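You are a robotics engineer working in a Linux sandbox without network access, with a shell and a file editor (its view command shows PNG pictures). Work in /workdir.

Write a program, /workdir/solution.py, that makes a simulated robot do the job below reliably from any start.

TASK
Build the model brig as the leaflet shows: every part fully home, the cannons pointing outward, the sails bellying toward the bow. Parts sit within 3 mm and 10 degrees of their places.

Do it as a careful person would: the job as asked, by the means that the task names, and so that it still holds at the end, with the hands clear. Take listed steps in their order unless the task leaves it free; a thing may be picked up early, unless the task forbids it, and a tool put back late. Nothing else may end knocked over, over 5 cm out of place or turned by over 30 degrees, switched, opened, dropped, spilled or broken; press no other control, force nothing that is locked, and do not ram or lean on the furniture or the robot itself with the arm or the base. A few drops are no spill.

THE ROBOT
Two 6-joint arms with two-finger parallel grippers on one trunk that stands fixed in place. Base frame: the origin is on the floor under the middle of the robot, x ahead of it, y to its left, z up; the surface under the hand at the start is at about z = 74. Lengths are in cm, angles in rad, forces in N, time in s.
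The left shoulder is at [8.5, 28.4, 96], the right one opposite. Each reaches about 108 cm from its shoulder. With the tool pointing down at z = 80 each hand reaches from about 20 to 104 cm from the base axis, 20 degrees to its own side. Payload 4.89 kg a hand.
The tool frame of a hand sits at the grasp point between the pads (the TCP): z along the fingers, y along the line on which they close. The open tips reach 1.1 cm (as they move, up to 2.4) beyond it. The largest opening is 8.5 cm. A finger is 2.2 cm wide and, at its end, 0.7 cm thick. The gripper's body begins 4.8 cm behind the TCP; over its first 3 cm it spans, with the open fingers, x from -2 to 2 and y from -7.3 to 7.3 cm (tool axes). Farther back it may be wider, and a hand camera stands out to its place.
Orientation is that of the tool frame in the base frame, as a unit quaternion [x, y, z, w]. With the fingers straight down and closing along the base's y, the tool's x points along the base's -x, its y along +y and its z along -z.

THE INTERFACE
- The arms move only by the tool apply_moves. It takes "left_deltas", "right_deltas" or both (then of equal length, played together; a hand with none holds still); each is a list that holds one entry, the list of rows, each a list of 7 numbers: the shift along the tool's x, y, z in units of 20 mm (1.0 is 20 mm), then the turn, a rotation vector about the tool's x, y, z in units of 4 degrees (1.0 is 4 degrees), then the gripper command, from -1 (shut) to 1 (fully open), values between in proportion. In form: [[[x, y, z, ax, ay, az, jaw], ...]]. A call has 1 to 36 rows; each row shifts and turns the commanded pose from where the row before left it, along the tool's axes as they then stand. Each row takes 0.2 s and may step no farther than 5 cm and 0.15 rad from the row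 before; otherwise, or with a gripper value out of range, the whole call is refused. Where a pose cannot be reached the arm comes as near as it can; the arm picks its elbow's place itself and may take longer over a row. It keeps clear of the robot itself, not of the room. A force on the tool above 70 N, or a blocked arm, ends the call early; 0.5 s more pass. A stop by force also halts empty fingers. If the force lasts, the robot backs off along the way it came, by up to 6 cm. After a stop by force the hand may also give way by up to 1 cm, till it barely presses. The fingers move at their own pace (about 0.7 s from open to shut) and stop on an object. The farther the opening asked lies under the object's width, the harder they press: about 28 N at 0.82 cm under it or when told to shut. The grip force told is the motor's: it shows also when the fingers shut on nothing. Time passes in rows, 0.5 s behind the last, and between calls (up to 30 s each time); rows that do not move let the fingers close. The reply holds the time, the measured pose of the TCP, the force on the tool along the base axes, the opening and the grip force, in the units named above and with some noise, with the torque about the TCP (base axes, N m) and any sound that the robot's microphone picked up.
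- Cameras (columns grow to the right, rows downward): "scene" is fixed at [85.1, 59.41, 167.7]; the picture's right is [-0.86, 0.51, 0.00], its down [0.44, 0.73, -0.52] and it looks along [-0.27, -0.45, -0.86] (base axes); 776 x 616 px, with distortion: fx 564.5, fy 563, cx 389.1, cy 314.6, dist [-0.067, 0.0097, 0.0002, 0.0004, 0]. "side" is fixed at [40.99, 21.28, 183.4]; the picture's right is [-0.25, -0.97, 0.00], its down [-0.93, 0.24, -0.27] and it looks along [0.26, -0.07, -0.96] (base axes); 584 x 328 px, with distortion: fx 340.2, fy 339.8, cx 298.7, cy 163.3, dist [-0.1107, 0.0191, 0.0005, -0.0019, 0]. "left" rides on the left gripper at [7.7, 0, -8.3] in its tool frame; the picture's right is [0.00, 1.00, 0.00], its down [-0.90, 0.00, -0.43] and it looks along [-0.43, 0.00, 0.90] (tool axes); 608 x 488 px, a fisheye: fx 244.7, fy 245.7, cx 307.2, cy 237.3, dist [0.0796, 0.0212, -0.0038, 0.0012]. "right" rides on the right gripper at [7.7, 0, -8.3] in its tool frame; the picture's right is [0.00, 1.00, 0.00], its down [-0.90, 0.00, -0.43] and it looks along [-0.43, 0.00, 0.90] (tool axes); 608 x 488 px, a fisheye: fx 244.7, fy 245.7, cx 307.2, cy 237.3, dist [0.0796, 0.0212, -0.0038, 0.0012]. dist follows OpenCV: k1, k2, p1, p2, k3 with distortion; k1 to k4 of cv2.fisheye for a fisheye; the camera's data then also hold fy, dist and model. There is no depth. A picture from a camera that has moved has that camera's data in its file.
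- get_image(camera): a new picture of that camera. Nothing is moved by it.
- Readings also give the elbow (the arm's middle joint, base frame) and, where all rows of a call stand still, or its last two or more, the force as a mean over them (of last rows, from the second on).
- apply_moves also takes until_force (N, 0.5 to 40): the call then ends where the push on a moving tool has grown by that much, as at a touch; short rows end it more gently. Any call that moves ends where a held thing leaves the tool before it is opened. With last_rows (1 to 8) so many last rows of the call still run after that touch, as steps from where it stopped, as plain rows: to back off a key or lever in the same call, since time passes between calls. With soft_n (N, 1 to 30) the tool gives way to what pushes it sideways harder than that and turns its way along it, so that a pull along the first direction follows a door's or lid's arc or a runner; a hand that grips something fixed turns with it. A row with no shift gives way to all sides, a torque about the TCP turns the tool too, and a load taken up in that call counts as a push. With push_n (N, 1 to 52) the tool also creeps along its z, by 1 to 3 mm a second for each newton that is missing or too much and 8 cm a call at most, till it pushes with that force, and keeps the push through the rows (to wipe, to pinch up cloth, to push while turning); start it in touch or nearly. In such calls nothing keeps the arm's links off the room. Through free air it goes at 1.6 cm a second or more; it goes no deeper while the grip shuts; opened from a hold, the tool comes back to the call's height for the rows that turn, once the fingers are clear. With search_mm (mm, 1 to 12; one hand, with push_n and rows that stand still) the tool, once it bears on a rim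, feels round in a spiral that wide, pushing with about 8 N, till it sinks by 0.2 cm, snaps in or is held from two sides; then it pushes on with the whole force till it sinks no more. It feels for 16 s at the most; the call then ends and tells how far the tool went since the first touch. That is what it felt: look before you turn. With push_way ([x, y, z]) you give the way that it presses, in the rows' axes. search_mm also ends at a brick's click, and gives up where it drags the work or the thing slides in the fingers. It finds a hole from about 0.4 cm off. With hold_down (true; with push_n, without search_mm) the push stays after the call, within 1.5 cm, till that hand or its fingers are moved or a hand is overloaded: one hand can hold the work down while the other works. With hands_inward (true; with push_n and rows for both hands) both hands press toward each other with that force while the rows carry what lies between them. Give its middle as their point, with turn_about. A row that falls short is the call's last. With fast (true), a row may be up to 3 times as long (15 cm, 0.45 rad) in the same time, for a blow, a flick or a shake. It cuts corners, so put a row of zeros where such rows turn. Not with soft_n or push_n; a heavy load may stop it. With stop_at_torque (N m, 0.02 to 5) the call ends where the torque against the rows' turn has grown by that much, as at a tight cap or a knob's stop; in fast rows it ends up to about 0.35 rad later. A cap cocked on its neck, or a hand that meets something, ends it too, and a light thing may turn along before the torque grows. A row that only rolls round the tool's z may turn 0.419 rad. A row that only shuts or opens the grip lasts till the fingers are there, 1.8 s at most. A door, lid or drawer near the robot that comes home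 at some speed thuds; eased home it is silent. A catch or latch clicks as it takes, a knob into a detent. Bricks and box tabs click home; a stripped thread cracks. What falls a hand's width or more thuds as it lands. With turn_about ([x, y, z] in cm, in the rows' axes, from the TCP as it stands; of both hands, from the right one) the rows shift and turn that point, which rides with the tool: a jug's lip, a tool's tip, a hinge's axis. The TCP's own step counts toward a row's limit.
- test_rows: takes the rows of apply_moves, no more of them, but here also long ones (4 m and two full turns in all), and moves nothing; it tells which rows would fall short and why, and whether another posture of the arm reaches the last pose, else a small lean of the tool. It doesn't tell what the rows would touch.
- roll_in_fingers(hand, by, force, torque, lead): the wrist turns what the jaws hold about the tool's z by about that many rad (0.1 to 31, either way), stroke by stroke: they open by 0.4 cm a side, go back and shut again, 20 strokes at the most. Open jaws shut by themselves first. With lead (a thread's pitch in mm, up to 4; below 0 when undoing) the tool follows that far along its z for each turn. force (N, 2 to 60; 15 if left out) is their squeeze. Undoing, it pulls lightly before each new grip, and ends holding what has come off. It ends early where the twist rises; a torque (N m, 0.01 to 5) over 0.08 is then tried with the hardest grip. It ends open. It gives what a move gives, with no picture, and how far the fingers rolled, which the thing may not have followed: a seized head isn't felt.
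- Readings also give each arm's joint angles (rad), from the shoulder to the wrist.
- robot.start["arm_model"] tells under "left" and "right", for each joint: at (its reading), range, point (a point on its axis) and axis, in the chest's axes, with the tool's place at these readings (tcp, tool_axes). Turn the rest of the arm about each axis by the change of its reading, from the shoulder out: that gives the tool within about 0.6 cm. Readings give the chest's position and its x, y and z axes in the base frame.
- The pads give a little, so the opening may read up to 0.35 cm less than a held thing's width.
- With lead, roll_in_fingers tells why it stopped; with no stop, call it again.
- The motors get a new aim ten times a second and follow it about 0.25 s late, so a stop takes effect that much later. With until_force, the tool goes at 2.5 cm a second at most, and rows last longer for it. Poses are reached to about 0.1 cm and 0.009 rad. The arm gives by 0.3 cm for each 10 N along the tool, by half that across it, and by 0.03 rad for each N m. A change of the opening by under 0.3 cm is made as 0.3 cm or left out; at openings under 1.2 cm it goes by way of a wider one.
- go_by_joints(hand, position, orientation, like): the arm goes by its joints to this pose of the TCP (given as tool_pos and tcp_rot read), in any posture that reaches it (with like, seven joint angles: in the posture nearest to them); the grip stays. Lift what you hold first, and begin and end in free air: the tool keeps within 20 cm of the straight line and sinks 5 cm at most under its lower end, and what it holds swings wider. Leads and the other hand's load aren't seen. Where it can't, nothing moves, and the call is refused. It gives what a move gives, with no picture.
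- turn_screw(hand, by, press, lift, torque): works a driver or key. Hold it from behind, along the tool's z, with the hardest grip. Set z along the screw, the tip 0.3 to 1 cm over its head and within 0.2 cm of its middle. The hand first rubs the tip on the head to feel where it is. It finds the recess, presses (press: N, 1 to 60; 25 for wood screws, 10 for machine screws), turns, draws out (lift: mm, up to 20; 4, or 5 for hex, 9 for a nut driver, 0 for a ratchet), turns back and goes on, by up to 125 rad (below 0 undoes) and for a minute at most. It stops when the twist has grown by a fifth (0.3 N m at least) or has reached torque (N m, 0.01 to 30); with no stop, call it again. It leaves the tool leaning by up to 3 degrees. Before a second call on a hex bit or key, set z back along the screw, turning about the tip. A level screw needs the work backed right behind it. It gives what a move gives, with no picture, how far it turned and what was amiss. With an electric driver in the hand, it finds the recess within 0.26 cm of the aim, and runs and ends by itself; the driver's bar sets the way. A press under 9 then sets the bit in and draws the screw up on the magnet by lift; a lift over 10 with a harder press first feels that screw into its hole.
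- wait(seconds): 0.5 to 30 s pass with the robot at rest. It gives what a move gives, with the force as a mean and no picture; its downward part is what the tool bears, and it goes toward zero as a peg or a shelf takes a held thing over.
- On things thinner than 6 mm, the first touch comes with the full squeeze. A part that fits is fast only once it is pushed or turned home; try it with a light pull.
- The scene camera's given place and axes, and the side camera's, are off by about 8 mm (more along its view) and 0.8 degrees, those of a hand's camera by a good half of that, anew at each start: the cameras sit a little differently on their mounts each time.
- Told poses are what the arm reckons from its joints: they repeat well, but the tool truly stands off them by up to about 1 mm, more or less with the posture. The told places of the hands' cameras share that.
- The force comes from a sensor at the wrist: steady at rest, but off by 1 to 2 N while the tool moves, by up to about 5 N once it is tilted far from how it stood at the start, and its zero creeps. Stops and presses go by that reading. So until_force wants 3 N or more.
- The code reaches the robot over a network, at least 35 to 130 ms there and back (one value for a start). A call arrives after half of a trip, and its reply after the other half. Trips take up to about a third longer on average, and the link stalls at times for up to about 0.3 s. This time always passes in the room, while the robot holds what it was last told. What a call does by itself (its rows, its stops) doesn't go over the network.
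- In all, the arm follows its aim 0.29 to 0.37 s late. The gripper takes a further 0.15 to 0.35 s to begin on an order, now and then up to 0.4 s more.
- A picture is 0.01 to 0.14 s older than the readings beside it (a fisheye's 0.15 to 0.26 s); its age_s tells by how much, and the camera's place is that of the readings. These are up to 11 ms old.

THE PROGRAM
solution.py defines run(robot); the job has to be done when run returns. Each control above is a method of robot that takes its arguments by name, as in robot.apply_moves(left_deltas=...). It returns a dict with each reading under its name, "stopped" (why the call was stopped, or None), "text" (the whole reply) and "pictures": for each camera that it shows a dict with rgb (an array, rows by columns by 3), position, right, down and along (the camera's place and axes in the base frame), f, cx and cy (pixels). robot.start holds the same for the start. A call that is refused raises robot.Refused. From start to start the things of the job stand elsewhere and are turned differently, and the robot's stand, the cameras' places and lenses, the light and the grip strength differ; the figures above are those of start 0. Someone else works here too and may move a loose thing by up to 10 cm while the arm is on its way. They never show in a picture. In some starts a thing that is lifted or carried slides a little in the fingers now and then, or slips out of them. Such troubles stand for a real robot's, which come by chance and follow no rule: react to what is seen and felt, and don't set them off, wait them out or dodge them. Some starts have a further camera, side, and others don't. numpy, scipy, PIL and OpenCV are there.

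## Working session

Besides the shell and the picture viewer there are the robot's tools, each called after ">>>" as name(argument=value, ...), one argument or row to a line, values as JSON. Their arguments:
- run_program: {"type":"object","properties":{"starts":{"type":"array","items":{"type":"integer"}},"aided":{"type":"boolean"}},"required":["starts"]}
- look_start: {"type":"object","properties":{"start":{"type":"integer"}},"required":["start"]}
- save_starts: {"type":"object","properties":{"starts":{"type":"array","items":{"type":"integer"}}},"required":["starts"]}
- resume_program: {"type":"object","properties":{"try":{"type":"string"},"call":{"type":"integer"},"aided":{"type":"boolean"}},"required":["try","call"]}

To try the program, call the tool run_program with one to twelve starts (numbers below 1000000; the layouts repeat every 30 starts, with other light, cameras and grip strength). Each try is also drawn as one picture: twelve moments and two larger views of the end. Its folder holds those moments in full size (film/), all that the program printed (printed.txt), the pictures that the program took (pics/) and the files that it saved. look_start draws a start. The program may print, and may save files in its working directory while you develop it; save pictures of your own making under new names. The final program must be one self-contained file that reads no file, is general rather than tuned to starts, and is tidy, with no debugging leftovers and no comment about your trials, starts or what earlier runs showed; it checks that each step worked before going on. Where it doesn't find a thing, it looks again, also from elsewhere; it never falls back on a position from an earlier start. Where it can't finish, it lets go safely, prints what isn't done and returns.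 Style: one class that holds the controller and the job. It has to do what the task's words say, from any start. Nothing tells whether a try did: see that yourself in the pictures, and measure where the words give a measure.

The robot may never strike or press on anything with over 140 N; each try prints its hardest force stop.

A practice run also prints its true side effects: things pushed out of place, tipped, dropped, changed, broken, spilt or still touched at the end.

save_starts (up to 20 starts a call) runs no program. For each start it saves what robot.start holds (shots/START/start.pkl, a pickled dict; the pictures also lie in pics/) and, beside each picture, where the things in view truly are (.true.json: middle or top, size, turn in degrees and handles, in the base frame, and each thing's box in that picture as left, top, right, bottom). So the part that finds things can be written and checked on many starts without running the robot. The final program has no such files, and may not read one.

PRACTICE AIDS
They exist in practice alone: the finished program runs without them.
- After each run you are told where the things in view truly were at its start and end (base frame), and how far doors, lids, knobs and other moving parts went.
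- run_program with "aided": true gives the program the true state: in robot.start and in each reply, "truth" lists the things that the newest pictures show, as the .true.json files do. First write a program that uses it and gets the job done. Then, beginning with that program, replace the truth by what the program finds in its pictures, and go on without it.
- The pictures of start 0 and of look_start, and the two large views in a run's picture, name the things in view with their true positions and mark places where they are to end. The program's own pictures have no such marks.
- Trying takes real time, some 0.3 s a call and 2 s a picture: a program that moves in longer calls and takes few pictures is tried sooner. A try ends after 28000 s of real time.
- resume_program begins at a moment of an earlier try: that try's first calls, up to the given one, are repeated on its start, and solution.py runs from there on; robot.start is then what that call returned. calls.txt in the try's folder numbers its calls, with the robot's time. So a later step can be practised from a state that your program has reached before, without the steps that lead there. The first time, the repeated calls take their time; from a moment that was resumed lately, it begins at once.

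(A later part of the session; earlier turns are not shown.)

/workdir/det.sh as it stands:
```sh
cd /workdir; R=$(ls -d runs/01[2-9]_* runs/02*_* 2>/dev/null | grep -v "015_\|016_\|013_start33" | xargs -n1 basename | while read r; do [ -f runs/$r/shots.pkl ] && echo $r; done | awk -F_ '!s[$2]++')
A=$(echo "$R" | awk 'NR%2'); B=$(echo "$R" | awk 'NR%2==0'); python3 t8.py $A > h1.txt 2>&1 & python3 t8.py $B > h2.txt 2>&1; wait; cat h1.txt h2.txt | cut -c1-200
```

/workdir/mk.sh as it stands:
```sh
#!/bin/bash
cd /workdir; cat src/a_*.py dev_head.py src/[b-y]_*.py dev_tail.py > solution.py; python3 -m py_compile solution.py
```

```bash
cd /workdir && cp h1.txt h1_old.txt; cp h2.txt h2_old.txt; ./mk.sh; cat t8.py; (nohup bash det.sh > det_out.txt 2>&1 &) ; cat src/m_job.py
```

```text
from devlib import *
import re
kinds=make_kinds(); hs=make_shape(hull_pieces(),0.5); ls=make_shape(leaflet_pieces(),1.2)
wanted=[s.kind for st in make_seats(kinds) for s in st]
for r in sys.argv[1:]:
    D=loadrun(r); L=open(f'runs/{r}/log.txt').read(); m=re.search(r'DISCOVER (\d+) views',L)
    n=int(m[1]) if m else 20; last=int(re.findall(r'picture (\d+)',L[:m.start()])[-1]) if m else 19
    V=[view_at(D,i) for i in range(last+1-n,last+1)]; t=time.process_time()
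    w=[p for nm,p,_ in V[-1].s.get('world',[]) if nm=='hull']; hull=w[0] if w else D['hull']
    m=find_mat(V,hull); l,q=find_leaflet(V,m)
    g=bench_ground(m,m[:3,3],MAT_HALF+13); F=find_parts(wanted,V,g,[(hs,hull),(ls,l)]); t=time.process_time()-t
    left=list(F); bad=[]
    for x in all_truth(int(r.split('start')[1])%30):
        n,p=truth_place(x); c=[f for f in left if f.kind.name==n and norm(carry(f.place,f.shape.middle)[:2]-x['centre'][:2])<1.2]
        if not c: bad.append(f"MISSED {n} {x['centre']} {x['tilt']}"); continue
        f=c[0]; left=[o for o in left if o is not f]; tilt=np.degrees(np.arccos(np.clip(f.place[2,2],-1,1)))
        a=min(angle_between(f.place,p@v) for v in f.kind.variants); d=f.place[:3,3]-p[:3,3]
        if (x['tilt']>5 and abs(tilt-x['tilt'])>8) or (x['tilt']<=5 and (a>6 or norm(d)>0.35)): bad.append(f"{n} tilt {x['tilt']}/{tilt:.0f} ang {a:.0f} d {d.round(2)} sc {f.score:.0f} sh {f.share:.2f} sure {f.sure}")
    print(r,'cpu',round(t,1),'n',len(F),'unsure',sum(not f.sure for f in F),'extra',[(f.kind.name,f.place[:3,3].round().tolist(),float(round(f.place[2,2],2)),round(f.score),float(round(f.share,2))) for f in left],*['\n      '+b for b in bad],flush=True)
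# -------------------------------------------------------------------------------- the job

def fixture(shape, place):
    return Record(kind=None, shape=shape, place=place, loose=False)


class BrigBuilder:
    """Drives both arms and builds the brig."""

    def __init__(self, robot):
        self.robot, self.reading = robot, robot.start
        self.kinds = make_kinds()
        self.steps = make_seats(self.kinds)
        self.seats = list(itertools.chain(*self.steps))
        self.jaw = dict.fromkeys(HANDS, FULL_OPENING)
        self.mount = dict.fromkeys(HANDS, np.eye(4))
        self.load = dict.fromkeys(HANDS)
        self.hull = fixture(make_shape(hull_pieces(), 0.5), None)
        self.mat = None
        self.things = []
        self.cloud = None
        self.pushed_from = []

    # ---- the robot

    def tool(self, hand):
        tool = pose(self.reading[hand + '_tool_pos'])
        tool[:3, :3] = Rotation.from_quat(self.reading[hand + '_tcp_rot']).as_matrix()
        return tool

    def width(self, hand):
        return self.reading[hand + '_grip_width']

    def follow(self, hand, poses, **options):
        """Takes the tool through these poses, one to a row. Tells whether it got through unstopped."""
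        jaw = float(np.clip(2 * self.jaw[hand] / FULL_OPENING - 1, -1, 1))
        steps = [inverse(a) @ b for a, b in zip([self.tool(hand)] + poses, poses)]
        rows = [[*map(float, step[:3, 3] / 2), *map(float, np.degrees(turn_of(step)) / 4), jaw] for step in steps]
        for first in range(0, len(rows), 36):
            self.reading = self.robot.apply_moves(**{hand + '_deltas': [rows[first:first + 36]]}, **options)
            if self.reading['stopped']:
                return False
        return True

    def move(self, hand, goal, stride=2.0, **options):
        return self.follow(hand, between(self.tool(hand), goal, stride) + [goal], **options)

    def set_jaw(self, hand, opening):
        self.jaw[hand] = min(opening, FULL_OPENING)
        self.follow(hand, [self.tool(hand)])

    def view_of(self, hand, picture):
        screens = [(hand_solid(self.width(hand)).screen, self.tool(hand))]
        other = HANDS[hand == 'left']
        return make_view(picture, self.mount[hand], screens + [(hand_solid(self.width(other)), self.tool(other))])

    def snap(self, hand):
        return self.view_of(hand, self.robot.get_image(camera=hand)['pictures'][hand])

    # ---- what is in the way

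    def add(self, thing):
        self.things.append(thing)
        self.cloud = None

    def remove(self, thing):
        self.things = [other for other in self.things if other is not thing]
        self.cloud = None
        if thing.loose:
            thing.kind.last_seen = [thing.place]

    def relocate(self, thing, place):
        thing.place, self.cloud = place, None

    def solids(self, *skip):
        return [(thing.shape, thing.place) for thing in self.things if not any(thing is s for s in skip)]

    def floor(self, points):
        """The height of the mat or the table under these points."""
        if self.mat is None:
            return np.full(points.shape[:-1], MAT_TOP)
        return np.where(over_mat(self.mat, points, 0.25), MAT_TOP, TABLE_TOP)

    def obstacles(self, skip=()):
        """Points all over the known things."""
        key = tuple(map(id, skip))
        self.cloud = self.cloud or {}
        if key not in self.cloud:
            clouds = [carry(place, shape.cloud) for shape, place in self.solids(*skip)]
            self.cloud[key] = np.vstack(clouds + [np.zeros((1, 3))]).astype(np.float32)
        return self.cloud[key]

    def room(self, hand, tool, opening, load=None, skip=()):
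        """How far arm, hand and load would keep from everything, up to 3 cm; below 0 if out of reach."""
        posture = arm_posture(hand, tool)
        if posture is None:
            return -1.0
        room, cloud = 3.0, self.obstacles(skip)
        bodies = [(hand_solid(opening), tool)] + ([(load.shape, tool @ load.grip)] if load else [])
        for solid, place in bodies:
            corners = carry(place, solid.corners)
            room = min(room, (corners[:, 2] - self.floor(corners)).min())
            near = cloud[cloud[:, 2] > corners[:, 2].min() - room]
            near = carry(inverse(place).astype(np.float32), near)
            near = near[((near > solid.corners.min(0) - room) & (near < solid.corners.max(0) + room)).all(1)]
            if len(near):
                room = min(room, distance(solid, near).min())
        lowest = posture.joints[:, 2].min()
        near = cloud[cloud[:, 2] > lowest - 10][::3]
        for a, b in zip(posture.joints, posture.joints[1:]):
            along = np.clip((near - a) @ (b - a) / norm(b - a) ** 2, 0, 1)
            room = min(room, norm(near - a - along[:, None] * (b - a)).min(initial=99) - 7)
        return min(room, lowest - MAT_TOP - 8)

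    # ---- getting about

    def raised(self, hand, tool, height):
        """This pose at that height, drawn in toward the arm's foot as far as its reach demands."""
        inward = unit(np.array([6, 42 if hand == 'left' else -42, 0]) - tool[:3, 3] * (1, 1, 0))
        poses = (nudged(tool, max(height - tool[2, 3], 0) * Z + pull * inward) for pull in range(0, 30, 2))
        return next((p for p in poses if arm_posture(hand, p)), tool)

    def route(self, hand, goal):
        """A clear way to the goal, as low as it may be; None if there is none."""
        start, load = self.tool(hand), self.load[hand]
        opening = self.width(hand) if load else max(self.width(hand), self.jaw[hand])
        ends = [(end[:3, 3], self.room(hand, end, opening, load)) for end in (start, goal)]

        def reachable(poses):
            postures = [arm_posture(hand, p) for p in poses]
            return all(postures) and all(abs(a.roll - b.roll) < 1 for a, b in zip(postures, postures[1:]))

        @functools.cache
        def leg(i, j):
            a, b = stops[i], stops[j]
            if np.allclose(a, b):
                return [], []
            for winding in (0, -1, 1):
                poses = between(a, b, 2.0, winding)
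                if reachable([a] * bool(arm_posture(hand, a)) + poses):
                    checks = [[p, None] for first in range(4) for p in poses[first::4]]
                    return between(a, b, 3.5 if load else 4.5, winding) + [b], checks
            return None

        def clear(checks, margin):
            for check in checks:
                if check[1] is None:
                    check[1] = self.room(hand, check[0], opening, load)
                if check[1] < min(margin, *[room - 0.1 + margin / 8 * norm(check[0][:3, 3] - at) for at, room in ends]):
                    return False
            return True

        stops, ways = [start, goal], [(0, 1)]
        for z in np.arange(min(start[2, 3], goal[2, 3]) + 3, 126, 4):
            n = len(stops)
            front = pose((max(45, self.mat[0, 3] - 8) if load else 45, (start[1, 3] + goal[1, 3]) / 2, z)) @ DOWN
            stops += [self.raised(hand, start, z), self.raised(hand, goal, z), front]
            ways.insert(n // 3 + 1, (0, n, n + 1, 1))
            ways += [(0, n, n + 2, n + 1, 1)] * int(z > 100)
        for margin, way in itertools.product((1.8, 0.9, 0.3), ways):
            legs = [leg(i, j) for i, j in zip(way, way[1:])]
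            if all(legs) and all(clear(checks, margin) for _, checks in legs):
                return [p for poses, _ in legs for p in poses] + [goal]
        return None

    def step_out(self, hand):
        """Eases a hand that has no room above it toward the open. Tells whether it did."""
        def room(way):
            return [self.room(hand, nudged(self.tool(hand), far * way), self.width(hand), self.load[hand])
                    for far in (1, 2.5, 5, 10, 15)]

        if min(room(Z)) > 1:
            return False
        way = max(ROUND[ROUND[:, 2] > 0], key=lambda way: sum(room(way)) + 5 * min(room(way)))
        return self.move(hand, nudged(self.tool(hand), 5 * way), 0.5, until_force=8)

    def go(self, hand, goal):
        """Follows a clear way to a pose. Tells whether there was one and nothing stopped the hand."""
        poses = self.route(hand, goal) or (self.step_out(hand) and self.route(hand, goal))
        return bool(poses) and self.follow(hand, poses)

    def park(self, hand):
        """Takes a hand to its own side, out of the other's way."""
        side = 1 if hand == 'left' else -1
        goal = pose((38, 62 * side, 106)) @ spin(Z, 40 * side) @ DOWN
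        return norm(self.tool(hand)[:3, 3] - goal[:3, 3]) < 3 or self.go(hand, goal)

    def travel(self, hand, goal, opening=None):
        """Goes to a pose by a clear way, once the other hand is aside. Tells whether it arrived."""
        if opening is not None:
            self.jaw[hand] = min(opening, FULL_OPENING)
        if not self.park(HANDS[hand == 'left']) or not self.go(hand, goal):
            return False
        return norm(self.tool(hand)[:3, 3] - goal[:3, 3]) < 1.5 and angle_between(self.tool(hand), goal) < 3

    def look(self, hand, target, away, yaw, tilt=0, past=()):
        """A picture of the target, from the clear pose nearest to the one asked for that sees past these solids."""
        poses = []
        for turn, lean, more in itertools.product((0, 25, -25, 50, -50), (0, 12, 24, 36, -12, -24), (0, 4, 8, 14)):
            tool = aiming(target, away + more, yaw + turn, tilt + lean)
            hidden = any(hides(solid, carry(inverse(place), target[None]), carry(inverse(place) @ tool, CAMERA), 0.2)[0]
                         for solid, place in past)
            poses.append((abs(turn) / 25 + abs(lean) / 12 + more / 4 + 10 * hidden, tool))
        for _, tool in sorted(poses, key=lambda entry: entry[0]):
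            if self.room(hand, tool, self.jaw[hand]) > 2.5 and self.travel(hand, tool):
                return self.snap(hand)
        return None
```

```bash
cd /workdir && cat src/p_plan.py src/q_do.py
```

```text
    # ---- choosing a grip

    def seat_place(self, seat):
        return self.hull.place @ seat.offset

    def clearance(self, thing, shift):
        """How far a part, shifted so, would keep from the other things, up to 6 cm."""
        cloud, middle = (carry(thing.place, points) + shift for points in (thing.shape.cloud, thing.shape.middle))
        return min([6] + [distance(shape, carry(inverse(place), cloud)).min() for shape, place in self.solids(thing)
                          if norm(carry(place, shape.middle) - middle) < shape.radius + thing.shape.radius + 6])

    def slides(self, thing):
        """For each heading, the shifts by which a part can slide along the bench unhindered."""
        centre, least = carry(thing.place, thing.rest.centre), min(self.clearance(thing, 0) - 0.15, 0.5)

        def is_free(shift):
            return (self.floor(centre + shift) <= self.floor(centre) and over_mat(self.mat, centre + shift, (-2, 15))
                    and self.clearance(thing, shift) > least)

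        return [list(itertools.takewhile(is_free, np.arange(0.5, 8, 0.5)[:, None] * carry(spin(Z, heading), X)))
                for heading in range(0, 360, 15)]

    def way_out(self, thing):
        """The least slide after which a part can rise without catching on anything; None if there is none."""
        def can_rise(shift, margin=0.5):
            return all(self.clearance(thing, shift + up * Z) > margin for up in np.arange(1, 9, 0.5))

        if thing.rest.stand or is_aloft(thing) or can_rise(0, min(self.clearance(thing, 0) - 0.15, 0.15)):
            return np.zeros(3)
        return next(filter(can_rise, sorted(itertools.chain(*self.slides(thing)), key=norm)), None)

    def opening_at(self, hand, tool, width, thing, extras, margin, pull):
        """The first of these extra openings with which the fingers get to the tool's pose and away; else None."""
        shifts = [0 * Z, pull + 2.5 * Z] + [pull / 2, pull] * int(pull.any())
        if any(self.room(hand, nudged(tool, shift), width, skip=[thing]) < margin for shift in shifts):
            return None
        for extra in extras:
            if width + extra <= FULL_OPENING and all(
                    self.room(hand, tool @ pose(-back * Z), width + extra, skip=[thing]) > need
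                    for back, need in ((0, 0.14), (1.2, 0.2), (3, 0.3), (6, 0.6))):
                return width + extra
        return None

    def plan(self, thing, start, goals, rise=2.0, ceiling=POOR_GRIP):
        """The best hand and grip to take a part from start to one of the goals, with `rise` of room above it."""
        kind, options = thing.kind, []
        pull = thing.pull if start is thing.place else np.zeros(3)
        if pull is None:
            return None
        grips = grips_of(kind)
        picks = start @ grips.tools

        def awkward(tools):
            tilt = np.degrees(np.arccos(np.clip(-tools[:, 2, 2], -1, 1)))
            corners = carry(tools, grips.tips)
            low = (corners[..., 2] - self.floor(corners)).min(1)
            return np.where((tilt < 68) & (low > 0.12), (tilt / 40) ** 1.5 + 0.1 * (low < 0.25), np.inf)

        holding = grips.costs + 1.5 * (grips.tools[:, :3, 0] @ kind.eye_side < -0.1) + 0.5 * awkward(picks)
        for g, goal in enumerate(goals):
            costs = holding + awkward(goal @ grips.tools)
            options += [(costs[i], g, i) for i in np.flatnonzero(costs < ceiling)]

        @functools.cache
        def strain(hand, g, i):
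            tool, up = (picks[i], kind.depth + 1) if g is None else (goals[g] @ grips.tools[i], rise)
            postures = [arm_posture(hand, p) for p in (tool, nudged(tool, up * Z), tool @ pose(-6 * Z))]
            if not all(postures) or max(abs(p.roll) for p in postures) > 2.85:
                return np.inf
            spare = min(p.spare for p in postures)
            failures = sum(g is None and by == hand and angle_between(tool, other) < 25 for by, other in kind.failed)
            return np.inf if spare < 1.2 else 1 / spare + 0.02 * abs(postures[0].roll) + 0.6 * failures ** 1.6

        @functools.cache
        def opening(hand, g, i):
            tool, extras = (picks[i], (1.6, 0.8)) if g is None else (goals[g] @ grips.tools[i], (0.9, 0.5))
            margin = 0.12 if ceiling <= GOOD_GRIP else 0.05
            return self.opening_at(hand, tool, grips.widths[i], thing, extras, margin, pull * (g is None))

        best = None
        for cost, g, i in sorted(options):
            if best and cost >= best.cost - 0.12:
                break
            for hand in HANDS:
                limit = (best.cost if best else ceiling) - cost - strain(hand, None, i)
                if (limit > 0 and grip_fits(kind, i) and strain(hand, g, i) < limit
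                        and opening(hand, None, i) and opening(hand, g, i)):
                    best = Record(cost=cost + strain(hand, None, i) + strain(hand, g, i), thing=thing, hand=hand,
                                  tool=grips.tools[i], width=grips.widths[i], index=g, goal=goals[g], seat=None,
                                  opening=opening(hand, None, i), release=opening(hand, g, i), pull=pull)
        return best

    def plan_seating(self, thing, start, seats, ceiling):
        """The best plan that takes a part from start straight into one of these seats."""
        choices = [(seat, variant) for seat in seats for variant in thing.kind.variants]
        plan = self.plan(thing, start, [self.seat_place(seat) @ variant for seat, variant in choices],
                         thing.kind.depth + 2, ceiling)
        if plan:
            plan.seat, plan.variant = choices[plan.index]
        return plan

    def free_places(self, thing):
        """Poses in which a part could be laid on the barest spot of the mat that both hands reach."""
        spots = carry(self.mat, level_grid((0, 0), 2 * MAT_HALF - 9, 1.5, 0).reshape(-1, 3))
        apart = KDTree(self.obstacles([thing])[:, :2]).query(spots[:, :2])[0]
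        merit = np.minimum(apart, thing.shape.radius + 7) - 0.06 * norm(spots - (55, 0, MAT_TOP))
        spot = spots[(merit + 2 * over_mat(self.mat, spots, (2 - EDGE_BERTH, 0))).argmax()]
        return [pose(spot) @ spin(Z, yaw) @ rest.place
                for rest in rests_of(thing.kind) if not rest.stand for yaw in range(0, 360, 45)]

    def plan_relay(self, thing, seats):
        """The first move for a part that no good grip takes straight to a seat: mostly, to lay it otherwise."""
        places = self.free_places(thing)
        for ceiling in (GOOD_GRIP, POOR_GRIP):
            ready = [place for place in places if self.plan_seating(thing, place, seats, ceiling - 0.3)]
            plan = self.plan_seating(thing, thing.place, seats, ceiling) or self.plan(thing, thing.place, ready)
            if plan:
                return plan
        while places:
            plan = self.plan(thing, thing.place, places)
            if not plan or self.plan(thing, places.pop(plan.index), ready):
                return plan
        return None

    def plan_clearing(self, thing):
        """A plan that takes a loose neighbour out of a part's way."""
        for other in sorted(self.loose(), key=lambda other: norm(other.place[:3, 3] - thing.place[:3, 3])):
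            if other is not thing and not other.rest.stand and norm(other.place[:3, 3] - thing.place[:3, 3]) < 10:
                other.pull = self.way_out(other)
                plan = self.plan(other, other.place, self.free_places(other))
                if plan:
                    return plan
        return None

    def plan_stroke(self, thing, start, shift):
        """A hand and its first pose for a stroke of the shut fingers along the bench that meets this part alone."""
        for lean, toward, yaw in itertools.product((0, 25, 45), range(0, 360, 45), range(-135, 181, 45)):
            tool = spin(Z, toward) @ spin(Y, lean) @ spin(Z, yaw - toward) @ DOWN
            tool[:3, 3] = *start[:2], self.floor(start) + 0.3 + 0.02 * lean
            tool = tool @ pose(-tip_of(0) * Z)
            checks = [(tool @ pose(-back * Z), []) for back in (0, 1.5, 3, 6)]
            checks += [(nudged(tool, third / 3 * shift), [thing]) for third in (1, 2, 3)]
            for hand in HANDS * (lean > 0 or toward == 0):
                if all(self.room(hand, p, 0, skip=skip) > 0.15 for p, skip in checks):
                    return Record(hand=hand, tool=tool, start=start, shift=shift)
        return None

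    def plan_push(self, thing):
        """A stroke that pushes a part toward the open; None if there is none."""
        cloud, centre = carry(thing.place, thing.shape.cloud), carry(thing.place, thing.rest.centre)
        shifts = [shift for run in self.slides(thing) for shift in run[4::5]]
        for shift in sorted(shifts, key=lambda shift: -self.clearance(thing, shift)):
            way = unit(shift)
            line = cloud[abs((cloud - centre) @ np.cross(Z, way)) < 1.4]
            start = centre + (((line - centre) @ way).min() - 1.6) * way
            untried = all(norm(start - other) > 0.7 for other in self.pushed_from)
            plan = untried and self.plan_stroke(thing, start, shift + way)
            if plan:
                return plan
        return None

    def next_move(self, seats):
        """The best plan toward filling one of these seats, with what lies on the ship first; None if there is none."""
        parts = self.loose(seats[0].kind)
        for part in parts:
            part.pull = self.way_out(part)
        plans = list(filter(None, [self.plan_relay(part, seats) for part in parts if is_aloft(part)]))
        # The hand can bring a fallen sail to the aft mast only, so the fore mast is rigged first.
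        seats = seats[:1] if seats[0].kind.stand else seats
        plans = plans or list(filter(None, [self.plan_seating(part, part.place, seats, GOOD_GRIP) for part in parts]))
        if plans:
            return min(plans, key=lambda plan: plan.cost)
        detours = itertools.chain((self.plan_relay(part, seats) for part in parts), map(self.plan_clearing, parts))
        return next(filter(None, detours), None)

    # ---- handling a part

    def approach(self, plan):
        """Goes to just above a part. Tells whether it and its neighbours still lie as they did."""
        thing, was = plan.thing, plan.thing.place
        if not self.travel(plan.hand, was @ plan.tool @ pose(-6 * Z), plan.opening):
            return False
        view = self.snap(plan.hand)
        gone = self.forget_gone([view])
        if gone:
            self.rescan(gone[0].place[:3, 3], gone[0].kind)
            return False
        others = self.solids(thing)
        place, share = fit_part(thing, [view], others)
        if share > 0.25 and not thing.upright:
            place = fit_part(thing, [view] + thing.views, others)[0]
        self.note('approach', share, inverse(was) @ place)
        thing.sure = share > 0.25 and norm(place[:3, 3] - was[:3, 3]) < 0.8 and angle_between(place, was) < 12
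        thing.sure &= all(fit_part(other, [view], others)[1] < share + 0.03 for other in look_alikes(thing))
        if thing.sure:
            self.relocate(thing, place)
        return thing.sure

    def grasp(self, plan):
        """Takes up a part from just above it. Tells whether it is in the hand."""
        thing, hand = plan.thing, plan.hand
        tool, thing.sure = thing.place @ plan.tool, False
        above = tool @ pose(-3 * Z)
        descent = between(self.tool(hand), above, 0.5) + between(above, tool, 0.5) + [tool]
        if self.follow(hand, descent, until_force=8) and norm(self.tool(hand)[:3, 3] - tool[:3, 3]) < 0.4:
            self.set_jaw(hand, 0)
            if abs(self.width(hand) - plan.width + 0.1) < 0.4:
                grip, meant = inverse(self.tool(hand)) @ thing.place, inverse(plan.tool)
                grip = swing(grip[:3, :3] @ meant[1, :3], Y) @ pose(-tip_of(plan.width) * Z) @ grip
                thing.grip = pose((0, meant[1, 3] - grip[1, 3], tip_of(plan.width))) @ grip
                thing.width, self.load[hand] = self.width(hand), thing
                self.remove(thing)
                if plan.pull.any():
                    self.move(hand, nudged(self.tool(hand), plan.pull + 0.2 * Z), 0.5, until_force=8)
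                self.move(hand, nudged(self.tool(hand), max(thing.kind.depth + 0.8, 2) * Z), 0.6)
                return True
            self.set_jaw(hand, plan.opening)
        self.move(hand, self.tool(hand) @ pose(-6 * Z))
        return False

    def draw_in(self, hand):
        """Brings a load that is near the table's edge inward while it is still low, as far as the way is clear."""
        tool, load = self.tool(hand), self.load[hand]
        short = EDGE_BERTH - MAT_HALF[0] - carry(inverse(self.mat) @ tool @ load.grip, load.rest.centre)[0]
        need = min(self.room(hand, tool, load.width, load) - 0.1, 1.0)

        def clear_run(way):
            poses = (nudged(tool, far * way) for far in np.arange(1, short, 0.5))
            return list(itertools.takewhile(lambda p: self.room(hand, p, load.width, load) > need, poses))

        ways = [self.mat[:3, :3] @ (1, aside, slope) for aside in np.linspace(-1.6, 1.6, 9) for slope in (0, 0.5, 1.2)]
        longest = max(map(clear_run, sorted(ways, key=norm)), key=len)
        if longest and self.holds(hand):
            self.move(hand, longest[-1], 1.5)

    def holds(self, hand):
        """Whether the hand's load is still between its fingers as it was."""
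        return abs(self.width(hand) - self.load[hand].width) < 0.25

    def is_empty(self, hand):
        """Whether the fingers shut on nothing."""
        self.set_jaw(hand, 0)
        return self.width(hand) < 0.15

    def refit_load(self, hand, view, below):
        """Fits the held part to the hand's picture; it may have tipped, or slid as far as there is room below it."""
        thing, tool, fits = self.load[hand], self.tool(hand), []
        pads = carry(tool, 1.5 * Z)
        slips = np.array(list(itertools.product(range(-1, 2), range(-1, 8), range(-4, 5))))
        for slip in slips[(abs(slips) @ (1, 0.7, 1) <= 5) & (slips[:, 1] <= max(round(below / 0.3), 0))]:
            aside, down, tip = slip * (0.25, 0.3, np.radians(4))
            guess = nudged(tool @ thing.grip, aside * tool[:3, 0] - down * Z, tip * tool[:3, 1], pads)
            stiffness = springs((0.1, 0.04, 0.1 if down else 0.02), (0.4, 2 if tip else 1, 1), tool)
            place, share = fit_edges(thing.shape, guess, [view], stiffness, self.solids(), pads)
            fits.append(Record(place=place, merit=share - 0.07 * any(slip) - 0.04 * np.count_nonzero(slip)))
            self.note(fits[-1].__dict__.update(slip=slip))
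        thing.grip = inverse(tool) @ max(fits, key=lambda fit: fit.merit).place
        self.note('load', *[f'{f.slip} {f.merit:.2f}' for f in sorted(fits, key=lambda fit: -fit.merit)[:3]])

    def sight_seat(self, seat, view, hand):
        """Where this hand's picture shows a seat, by the deck or by the mast under it; None if it does not."""
        load, hull = self.load[hand], self.hull.place
        others = self.solids(self.hull, *[other.part for other in seat.under])
        others.append((load.shape, self.tool(hand) @ load.grip))
        if not seat.under:
            return self.seat_place(seat) if self.sight_deck(view, self.seat_place(seat)[:3, 3], others) else None
        rig, fits = make_shape(pieces_on(seat.under), 0.3), []
        for shift in 0.2 * np.array([0 * X, X, -X, Y, -Y]):
            place, share = fit_edges(rig, nudged(hull, shift), [view], springs((0.2, 0.2, 0.02), [0.02] * 3), others,
                                     reaches=(5, 3, 2, 1.5))
            fits.append(Record(place=place, merit=share - 0.3 * norm(shift)))
        best = max(fits, key=lambda fit: fit.merit)
        self.note('support', best.merit, (best.place - hull)[:2, 3])
        return best.place @ seat.offset if best.merit > 0.3 else None

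    def settle_at(self, hand, goal, up):
        """Comes down on a pose exactly; small steps stick, so a miss is made good from higher up."""
        self.move(hand, goal, 0.5)
        for _ in range(2):
            miss = goal[:3, 3] - self.tool(hand)[:3, 3]
            if norm(miss - (miss @ up) * up) < 0.04 and angle_between(self.tool(hand), goal) < 0.4:
                break
            above = nudged(goal, up)
            self.follow(hand, [above, above] + between(above, goal, 0.5) + [goal])

    def press(self, hand, way, force, **options):
        tool = self.tool(hand)
        self.follow(hand, [tool, tool], push_n=force, push_way=[float(v) for v in way @ tool[:3, :3]], **options)

    def push_home(self, hand, place, search):
        """Lowers the held part into a seat by touch and pushes it home. Tells whether it went in."""
        thing, up = self.load[hand], place[:3, 2]
        foot, engaged = thing.shape.corners[thing.shape.corners[:, 2] == 0], 0.2 + thing.kind.depth / 3

        def gap():
            return carry(inverse(place) @ self.tool(hand) @ thing.grip, foot)[:, 2].max()

        self.move(hand, nudged(self.tool(hand), -(gap() + 0.5) * up), 0.1 + thing.kind.depth / 20, until_force=6)
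        self.note('touch', gap())
        if gap() > 0.2 and self.holds(hand):
            self.press(hand, -up, 12, search_mm=search)
            self.note('searched', gap())
        for force in (15, 30):
            if not self.holds(hand):
                break
            self.press(hand, -up, force)
            self.press(hand, -up, 2)
            self.refit_load(hand, self.snap(hand), gap())
            self.note('pushed', force, gap())
            if not 0.12 < gap() < engaged:
                break
        return self.holds(hand) and -1 < gap() < engaged

    def insert(self, plan):
        """Sets the held part into its seat, feeling wider at each attempt. Tells whether it is home."""
        thing, hand, depth = plan.thing, plan.hand, plan.seat.kind.depth
        hover = depth + (2.3 if thing.shape.corners[:, 2].max() > 5 else 1.6)

        def tool_at(place, height):
            return place @ pose(height * Z) @ plan.variant @ inverse(thing.grip)

        for attempt, search in enumerate((3, 5, 5, 7)):
            above = tool_at(self.seat_place(plan.seat), hover + attempt)
            if not (self.holds(hand) and self.travel(hand, above) and self.holds(hand)):
                break
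            view = self.snap(hand)
            self.refit_load(hand, view, hover - depth)
            place = self.sight_seat(plan.seat, view, hand)
            if attempt == 0 and (place is None or norm((place - self.seat_place(plan.seat))[:3, 3]) > 0.35):
                self.refind_ship(hand)
                continue
            place = self.seat_place(plan.seat) if place is None else place
            self.settle_at(hand, tool_at(place, depth + 0.4), place[:3, 2])
            if self.push_home(hand, place, search):
                return True
            self.move(hand, nudged(self.tool(hand), (tool_at(place, hover) - self.tool(hand))[2, 3] * Z), 0.5)
        return False

    def release(self, hand, place, opening):
        """Lets the held part go, where it stands at this place, and draws the hand away."""
        thing, self.load[hand] = self.load[hand], None
        thing.place = place
        self.add(thing)
        self.set_jaw(hand, opening)
        self.move(hand, self.tool(hand) @ pose(-6 * Z), 1.5)

    def set_down(self, hand, place, opening):
        """Lays the held part down at a place, or puts it back on its stand there, by touch."""
        thing = self.load[hand]
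        depth = thing.kind.depth if thing.rest.stand and place is thing.place else 0
        hovers = [nudged(place, (depth + height) * Z) @ inverse(thing.grip) for height in (1.5, 7)]
        if any(not self.is_empty(hand) and self.travel(hand, hover) for hover in hovers) and self.holds(hand):
            self.refit_load(hand, self.snap(hand), 1.5)
            self.settle_at(hand, nudged(place, (depth + 1) * Z) @ inverse(thing.grip), Z)
            if depth:
                self.push_home(hand, place, 5)
        if not self.is_empty(hand):
            corners = carry(self.tool(hand) @ thing.grip, thing.shape.corners)
            self.move(hand, nudged(self.tool(hand), (TABLE_TOP - 0.5 - corners[:, 2].min()) * Z), 0.2, until_force=4)
            self.release(hand, self.tool(hand) @ thing.grip, max(opening, self.width(hand) + 0.5))

    def push_free(self, thing):
        """Pushes a part that the fingers do not get hold of toward the open. Tells whether it could."""
        plan = not thing.rest.stand and not is_aloft(thing) and self.plan_push(thing)
        if not plan or not self.travel(plan.hand, plan.tool @ pose(-6 * Z), 0):
            return False
        self.pushed_from.append(plan.start)
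        if self.move(plan.hand, plan.tool, 0.5, until_force=6):
            self.move(plan.hand, nudged(plan.tool, plan.shift), 0.5, until_force=8)
            self.relocate(thing, nudged(thing.place, 0.8 * (self.tool(plan.hand) - plan.tool)[:3, 3]))
        self.move(plan.hand, self.tool(plan.hand) @ pose(-6 * Z))
        thing.sure = False
        return True

    def shows(self, thing, views, bar=0.0):
        """How far above this bar a fitted part shows, the right way round, in these pictures or else in closer ones."""
        def margin(views):
            right, wrong = (clarity(thing.shape, thing.place @ spin(Z, turn), views, self.solids(thing))
                            for turn in (0, 180))
            self.note('shows', thing.kind.name, wrong, right, bar)
            return max(right - bar, 0) if right > wrong - 0.6 else 0

        return margin(views) or margin(self.look_round(carry(thing.place, thing.shape.middle), 20, 25))

    def pat_down(self, hand, thing):
        """Presses on a part in a pocket with the shut fingertips. Tells whether its top is where it should be."""
        height = next(width for axis, width, *_ in thing.kind.faces if axis is Z)
        tool = swing(self.tool(hand)[:3, 2], -Z) @ self.tool(hand)
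        tool[:3, 3] = carry(thing.place, (height + tip_of(0)) * Z)
        self.set_jaw(hand, 0)
        for turn in (0, 90, -90, 180):
            top = tool @ spin(Z, turn)
            if self.room(hand, top, 0, skip=[thing]) > 0.2 and self.travel(hand, nudged(top, 1.2 * Z)):
                self.move(hand, nudged(top, -0.6 * Z), 0.12, until_force=8)
                proud = (self.tool(hand) - top)[2, 3]
                self.note('proud', thing.kind.name, proud)
                self.move(hand, nudged(top, 4 * Z))
                return abs(proud) < 0.22
        return True

    def carry_out(self, plan):
        """Takes a part to its seat, or to where it is laid down on the way. Tells whether that worked."""
        thing, hand = plan.thing, plan.hand
        if not self.approach(plan) or not self.grasp(plan):
            return False
        self.draw_in(hand)
        if plan.seat and self.insert(plan):
            self.release(hand, self.seat_place(plan.seat), plan.release)
            thing.clarity = self.shows(thing, [self.snap(hand)])
            if not thing.clarity:
                self.remove(thing)
                self.rescan(thing.place[:3, 3], thing.kind)
            elif thing.kind.depth > 1 or self.pat_down(hand, thing):
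                thing.loose, plan.seat.part = False, thing
            return not thing.loose
        self.set_down(hand, *((thing.place, plan.opening) if plan.seat else (plan.goal, plan.release)))
        if self.load[hand]:
            self.load[hand], lost = None, self.tool(hand)[:3, 3]
            self.set_jaw(hand, 4)
            self.rescan(lost, thing.kind)
            self.search(thing.kind)
        return not plan.seat and norm((thing.place - plan.goal)[:3, 3]) < 3

    # ---- the build

    def fill(self, seats):
        """Carries out one step of the leaflet. Tells whether all its seats are filled."""
        kind, second_looks = seats[0].kind, 1
        for _ in range(14 + 4 * len(seats)):
            free = [seat for seat in seats if seat.part is None]
            if not free:
                break
            for _ in range(2):
                if not self.loose(kind):
                    self.search(kind)
                for thing in self.loose(kind):
                    if not thing.sure:
                        self.examine(thing)
            plan = self.next_move(free)
            if plan:
                tried = plan.hand, plan.thing.place @ plan.tool
                kind.failed = [] if self.carry_out(plan) else kind.failed + [tried]
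                if len(kind.failed) % 4 == 3 and any(thing is plan.thing for thing in self.loose()):
                    self.push_free(plan.thing)
            elif kind.failed:
                kind.failed = []
            elif not any(map(self.push_free, self.loose(kind))):
                if not (second_looks and self.loose(kind)):
                    break
                second_looks -= 1
                for thing in self.loose(kind):
                    thing.sure = False
        return all(seat.part for seat in seats)

    def inspect(self):
        """Looks the ship over from the top down; a seat whose part does not show is empty. Tells whether none is."""
        views, borne = self.look_round(carry(self.hull.place, 8 * Z), 30, 30), set()
        for seat in self.seats[::-1]:
            if id(seat) in borne or self.shows(seat.part, views, seat.part.clarity / 3):
                borne.update(map(id, seat.under))
            else:
                self.remove(seat.part)
                seat.part = None
        return all(seat.part for seat in self.seats)

    def build(self):
        try:
            for _ in range(2 if self.survey() else 0):
                if not all(map(self.fill, self.steps)) or self.inspect():
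                    break
        except self.robot.Refused as refusal:
            print('The robot refused a move:', refusal)
        for hand in HANDS:
            if self.load[hand]:
                self.set_down(hand, self.load[hand].place, 0)
            self.park(hand)
        undone = [seat.kind.name for seat in self.seats if seat.part is None]
        print('Not fitted: ' + ', '.join(undone) if undone else 'The brig is built.')
```

```bash
cd /workdir && cat lastpics.py && python3 lastpics.py 034 -2
```

```text
import sys,glob,cv2,numpy as np
rows=[]
for d in sorted(glob.glob(f'runs/{sys.argv[1]}_start*')):
    F=sorted(glob.glob(d+'/pics/*.png'))[int(sys.argv[2]) if len(sys.argv)>2 else -2]
    im=cv2.imread(F)[20:400,104:504]
    cv2.putText(im,d.split('_')[-1],(3,16),0,0.6,(0,255,255),2); rows.append(im)
rows+=[np.zeros_like(rows[0])]*(-len(rows)%4)
cv2.imwrite('o.png',np.vstack([np.hstack(rows[i:i+4]) for i in range(0,len(rows),4)]))
```

View /workdir/o.png

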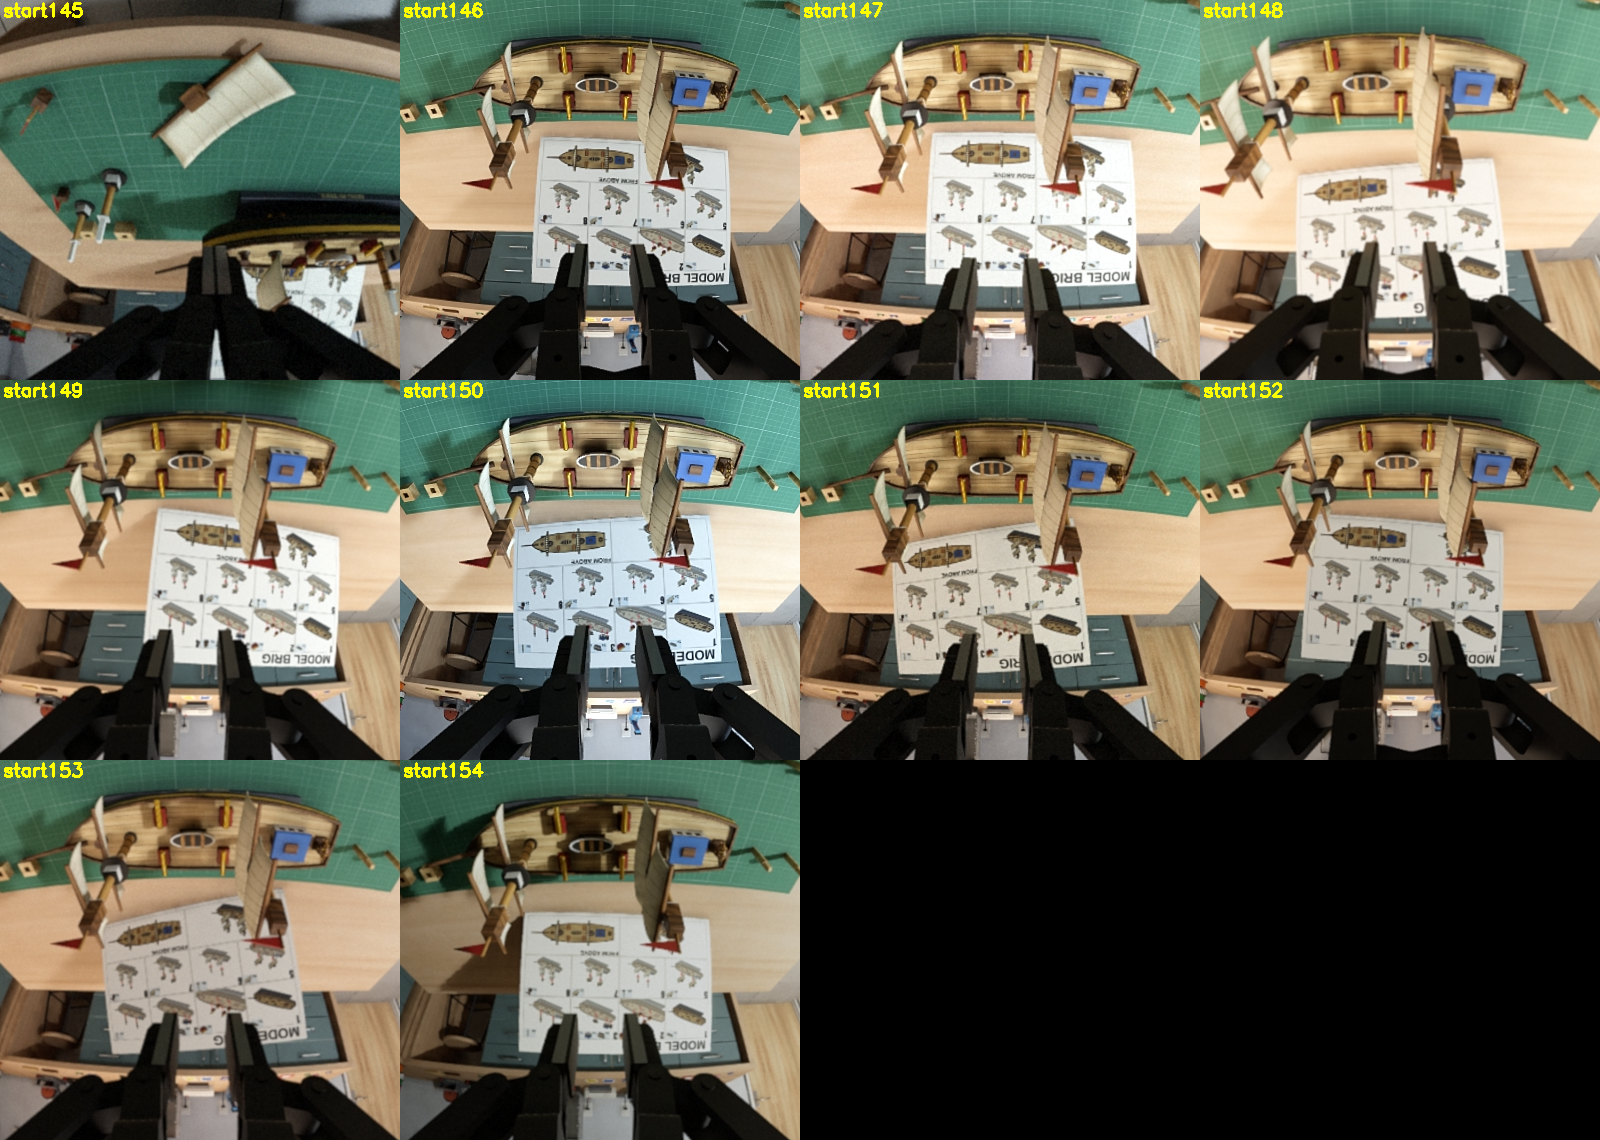

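```bash
cd /workdir && for i in $(seq 56); do pgrep -f t8.py >/dev/null || break; sleep 10; done; wc -l h1.txt h2.txt h1_old.txt h2_old.txt
```

```text
   35 h1.txt
   34 h2.txt
   36 h1_old.txt
   32 h2_old.txt
  137 total
```

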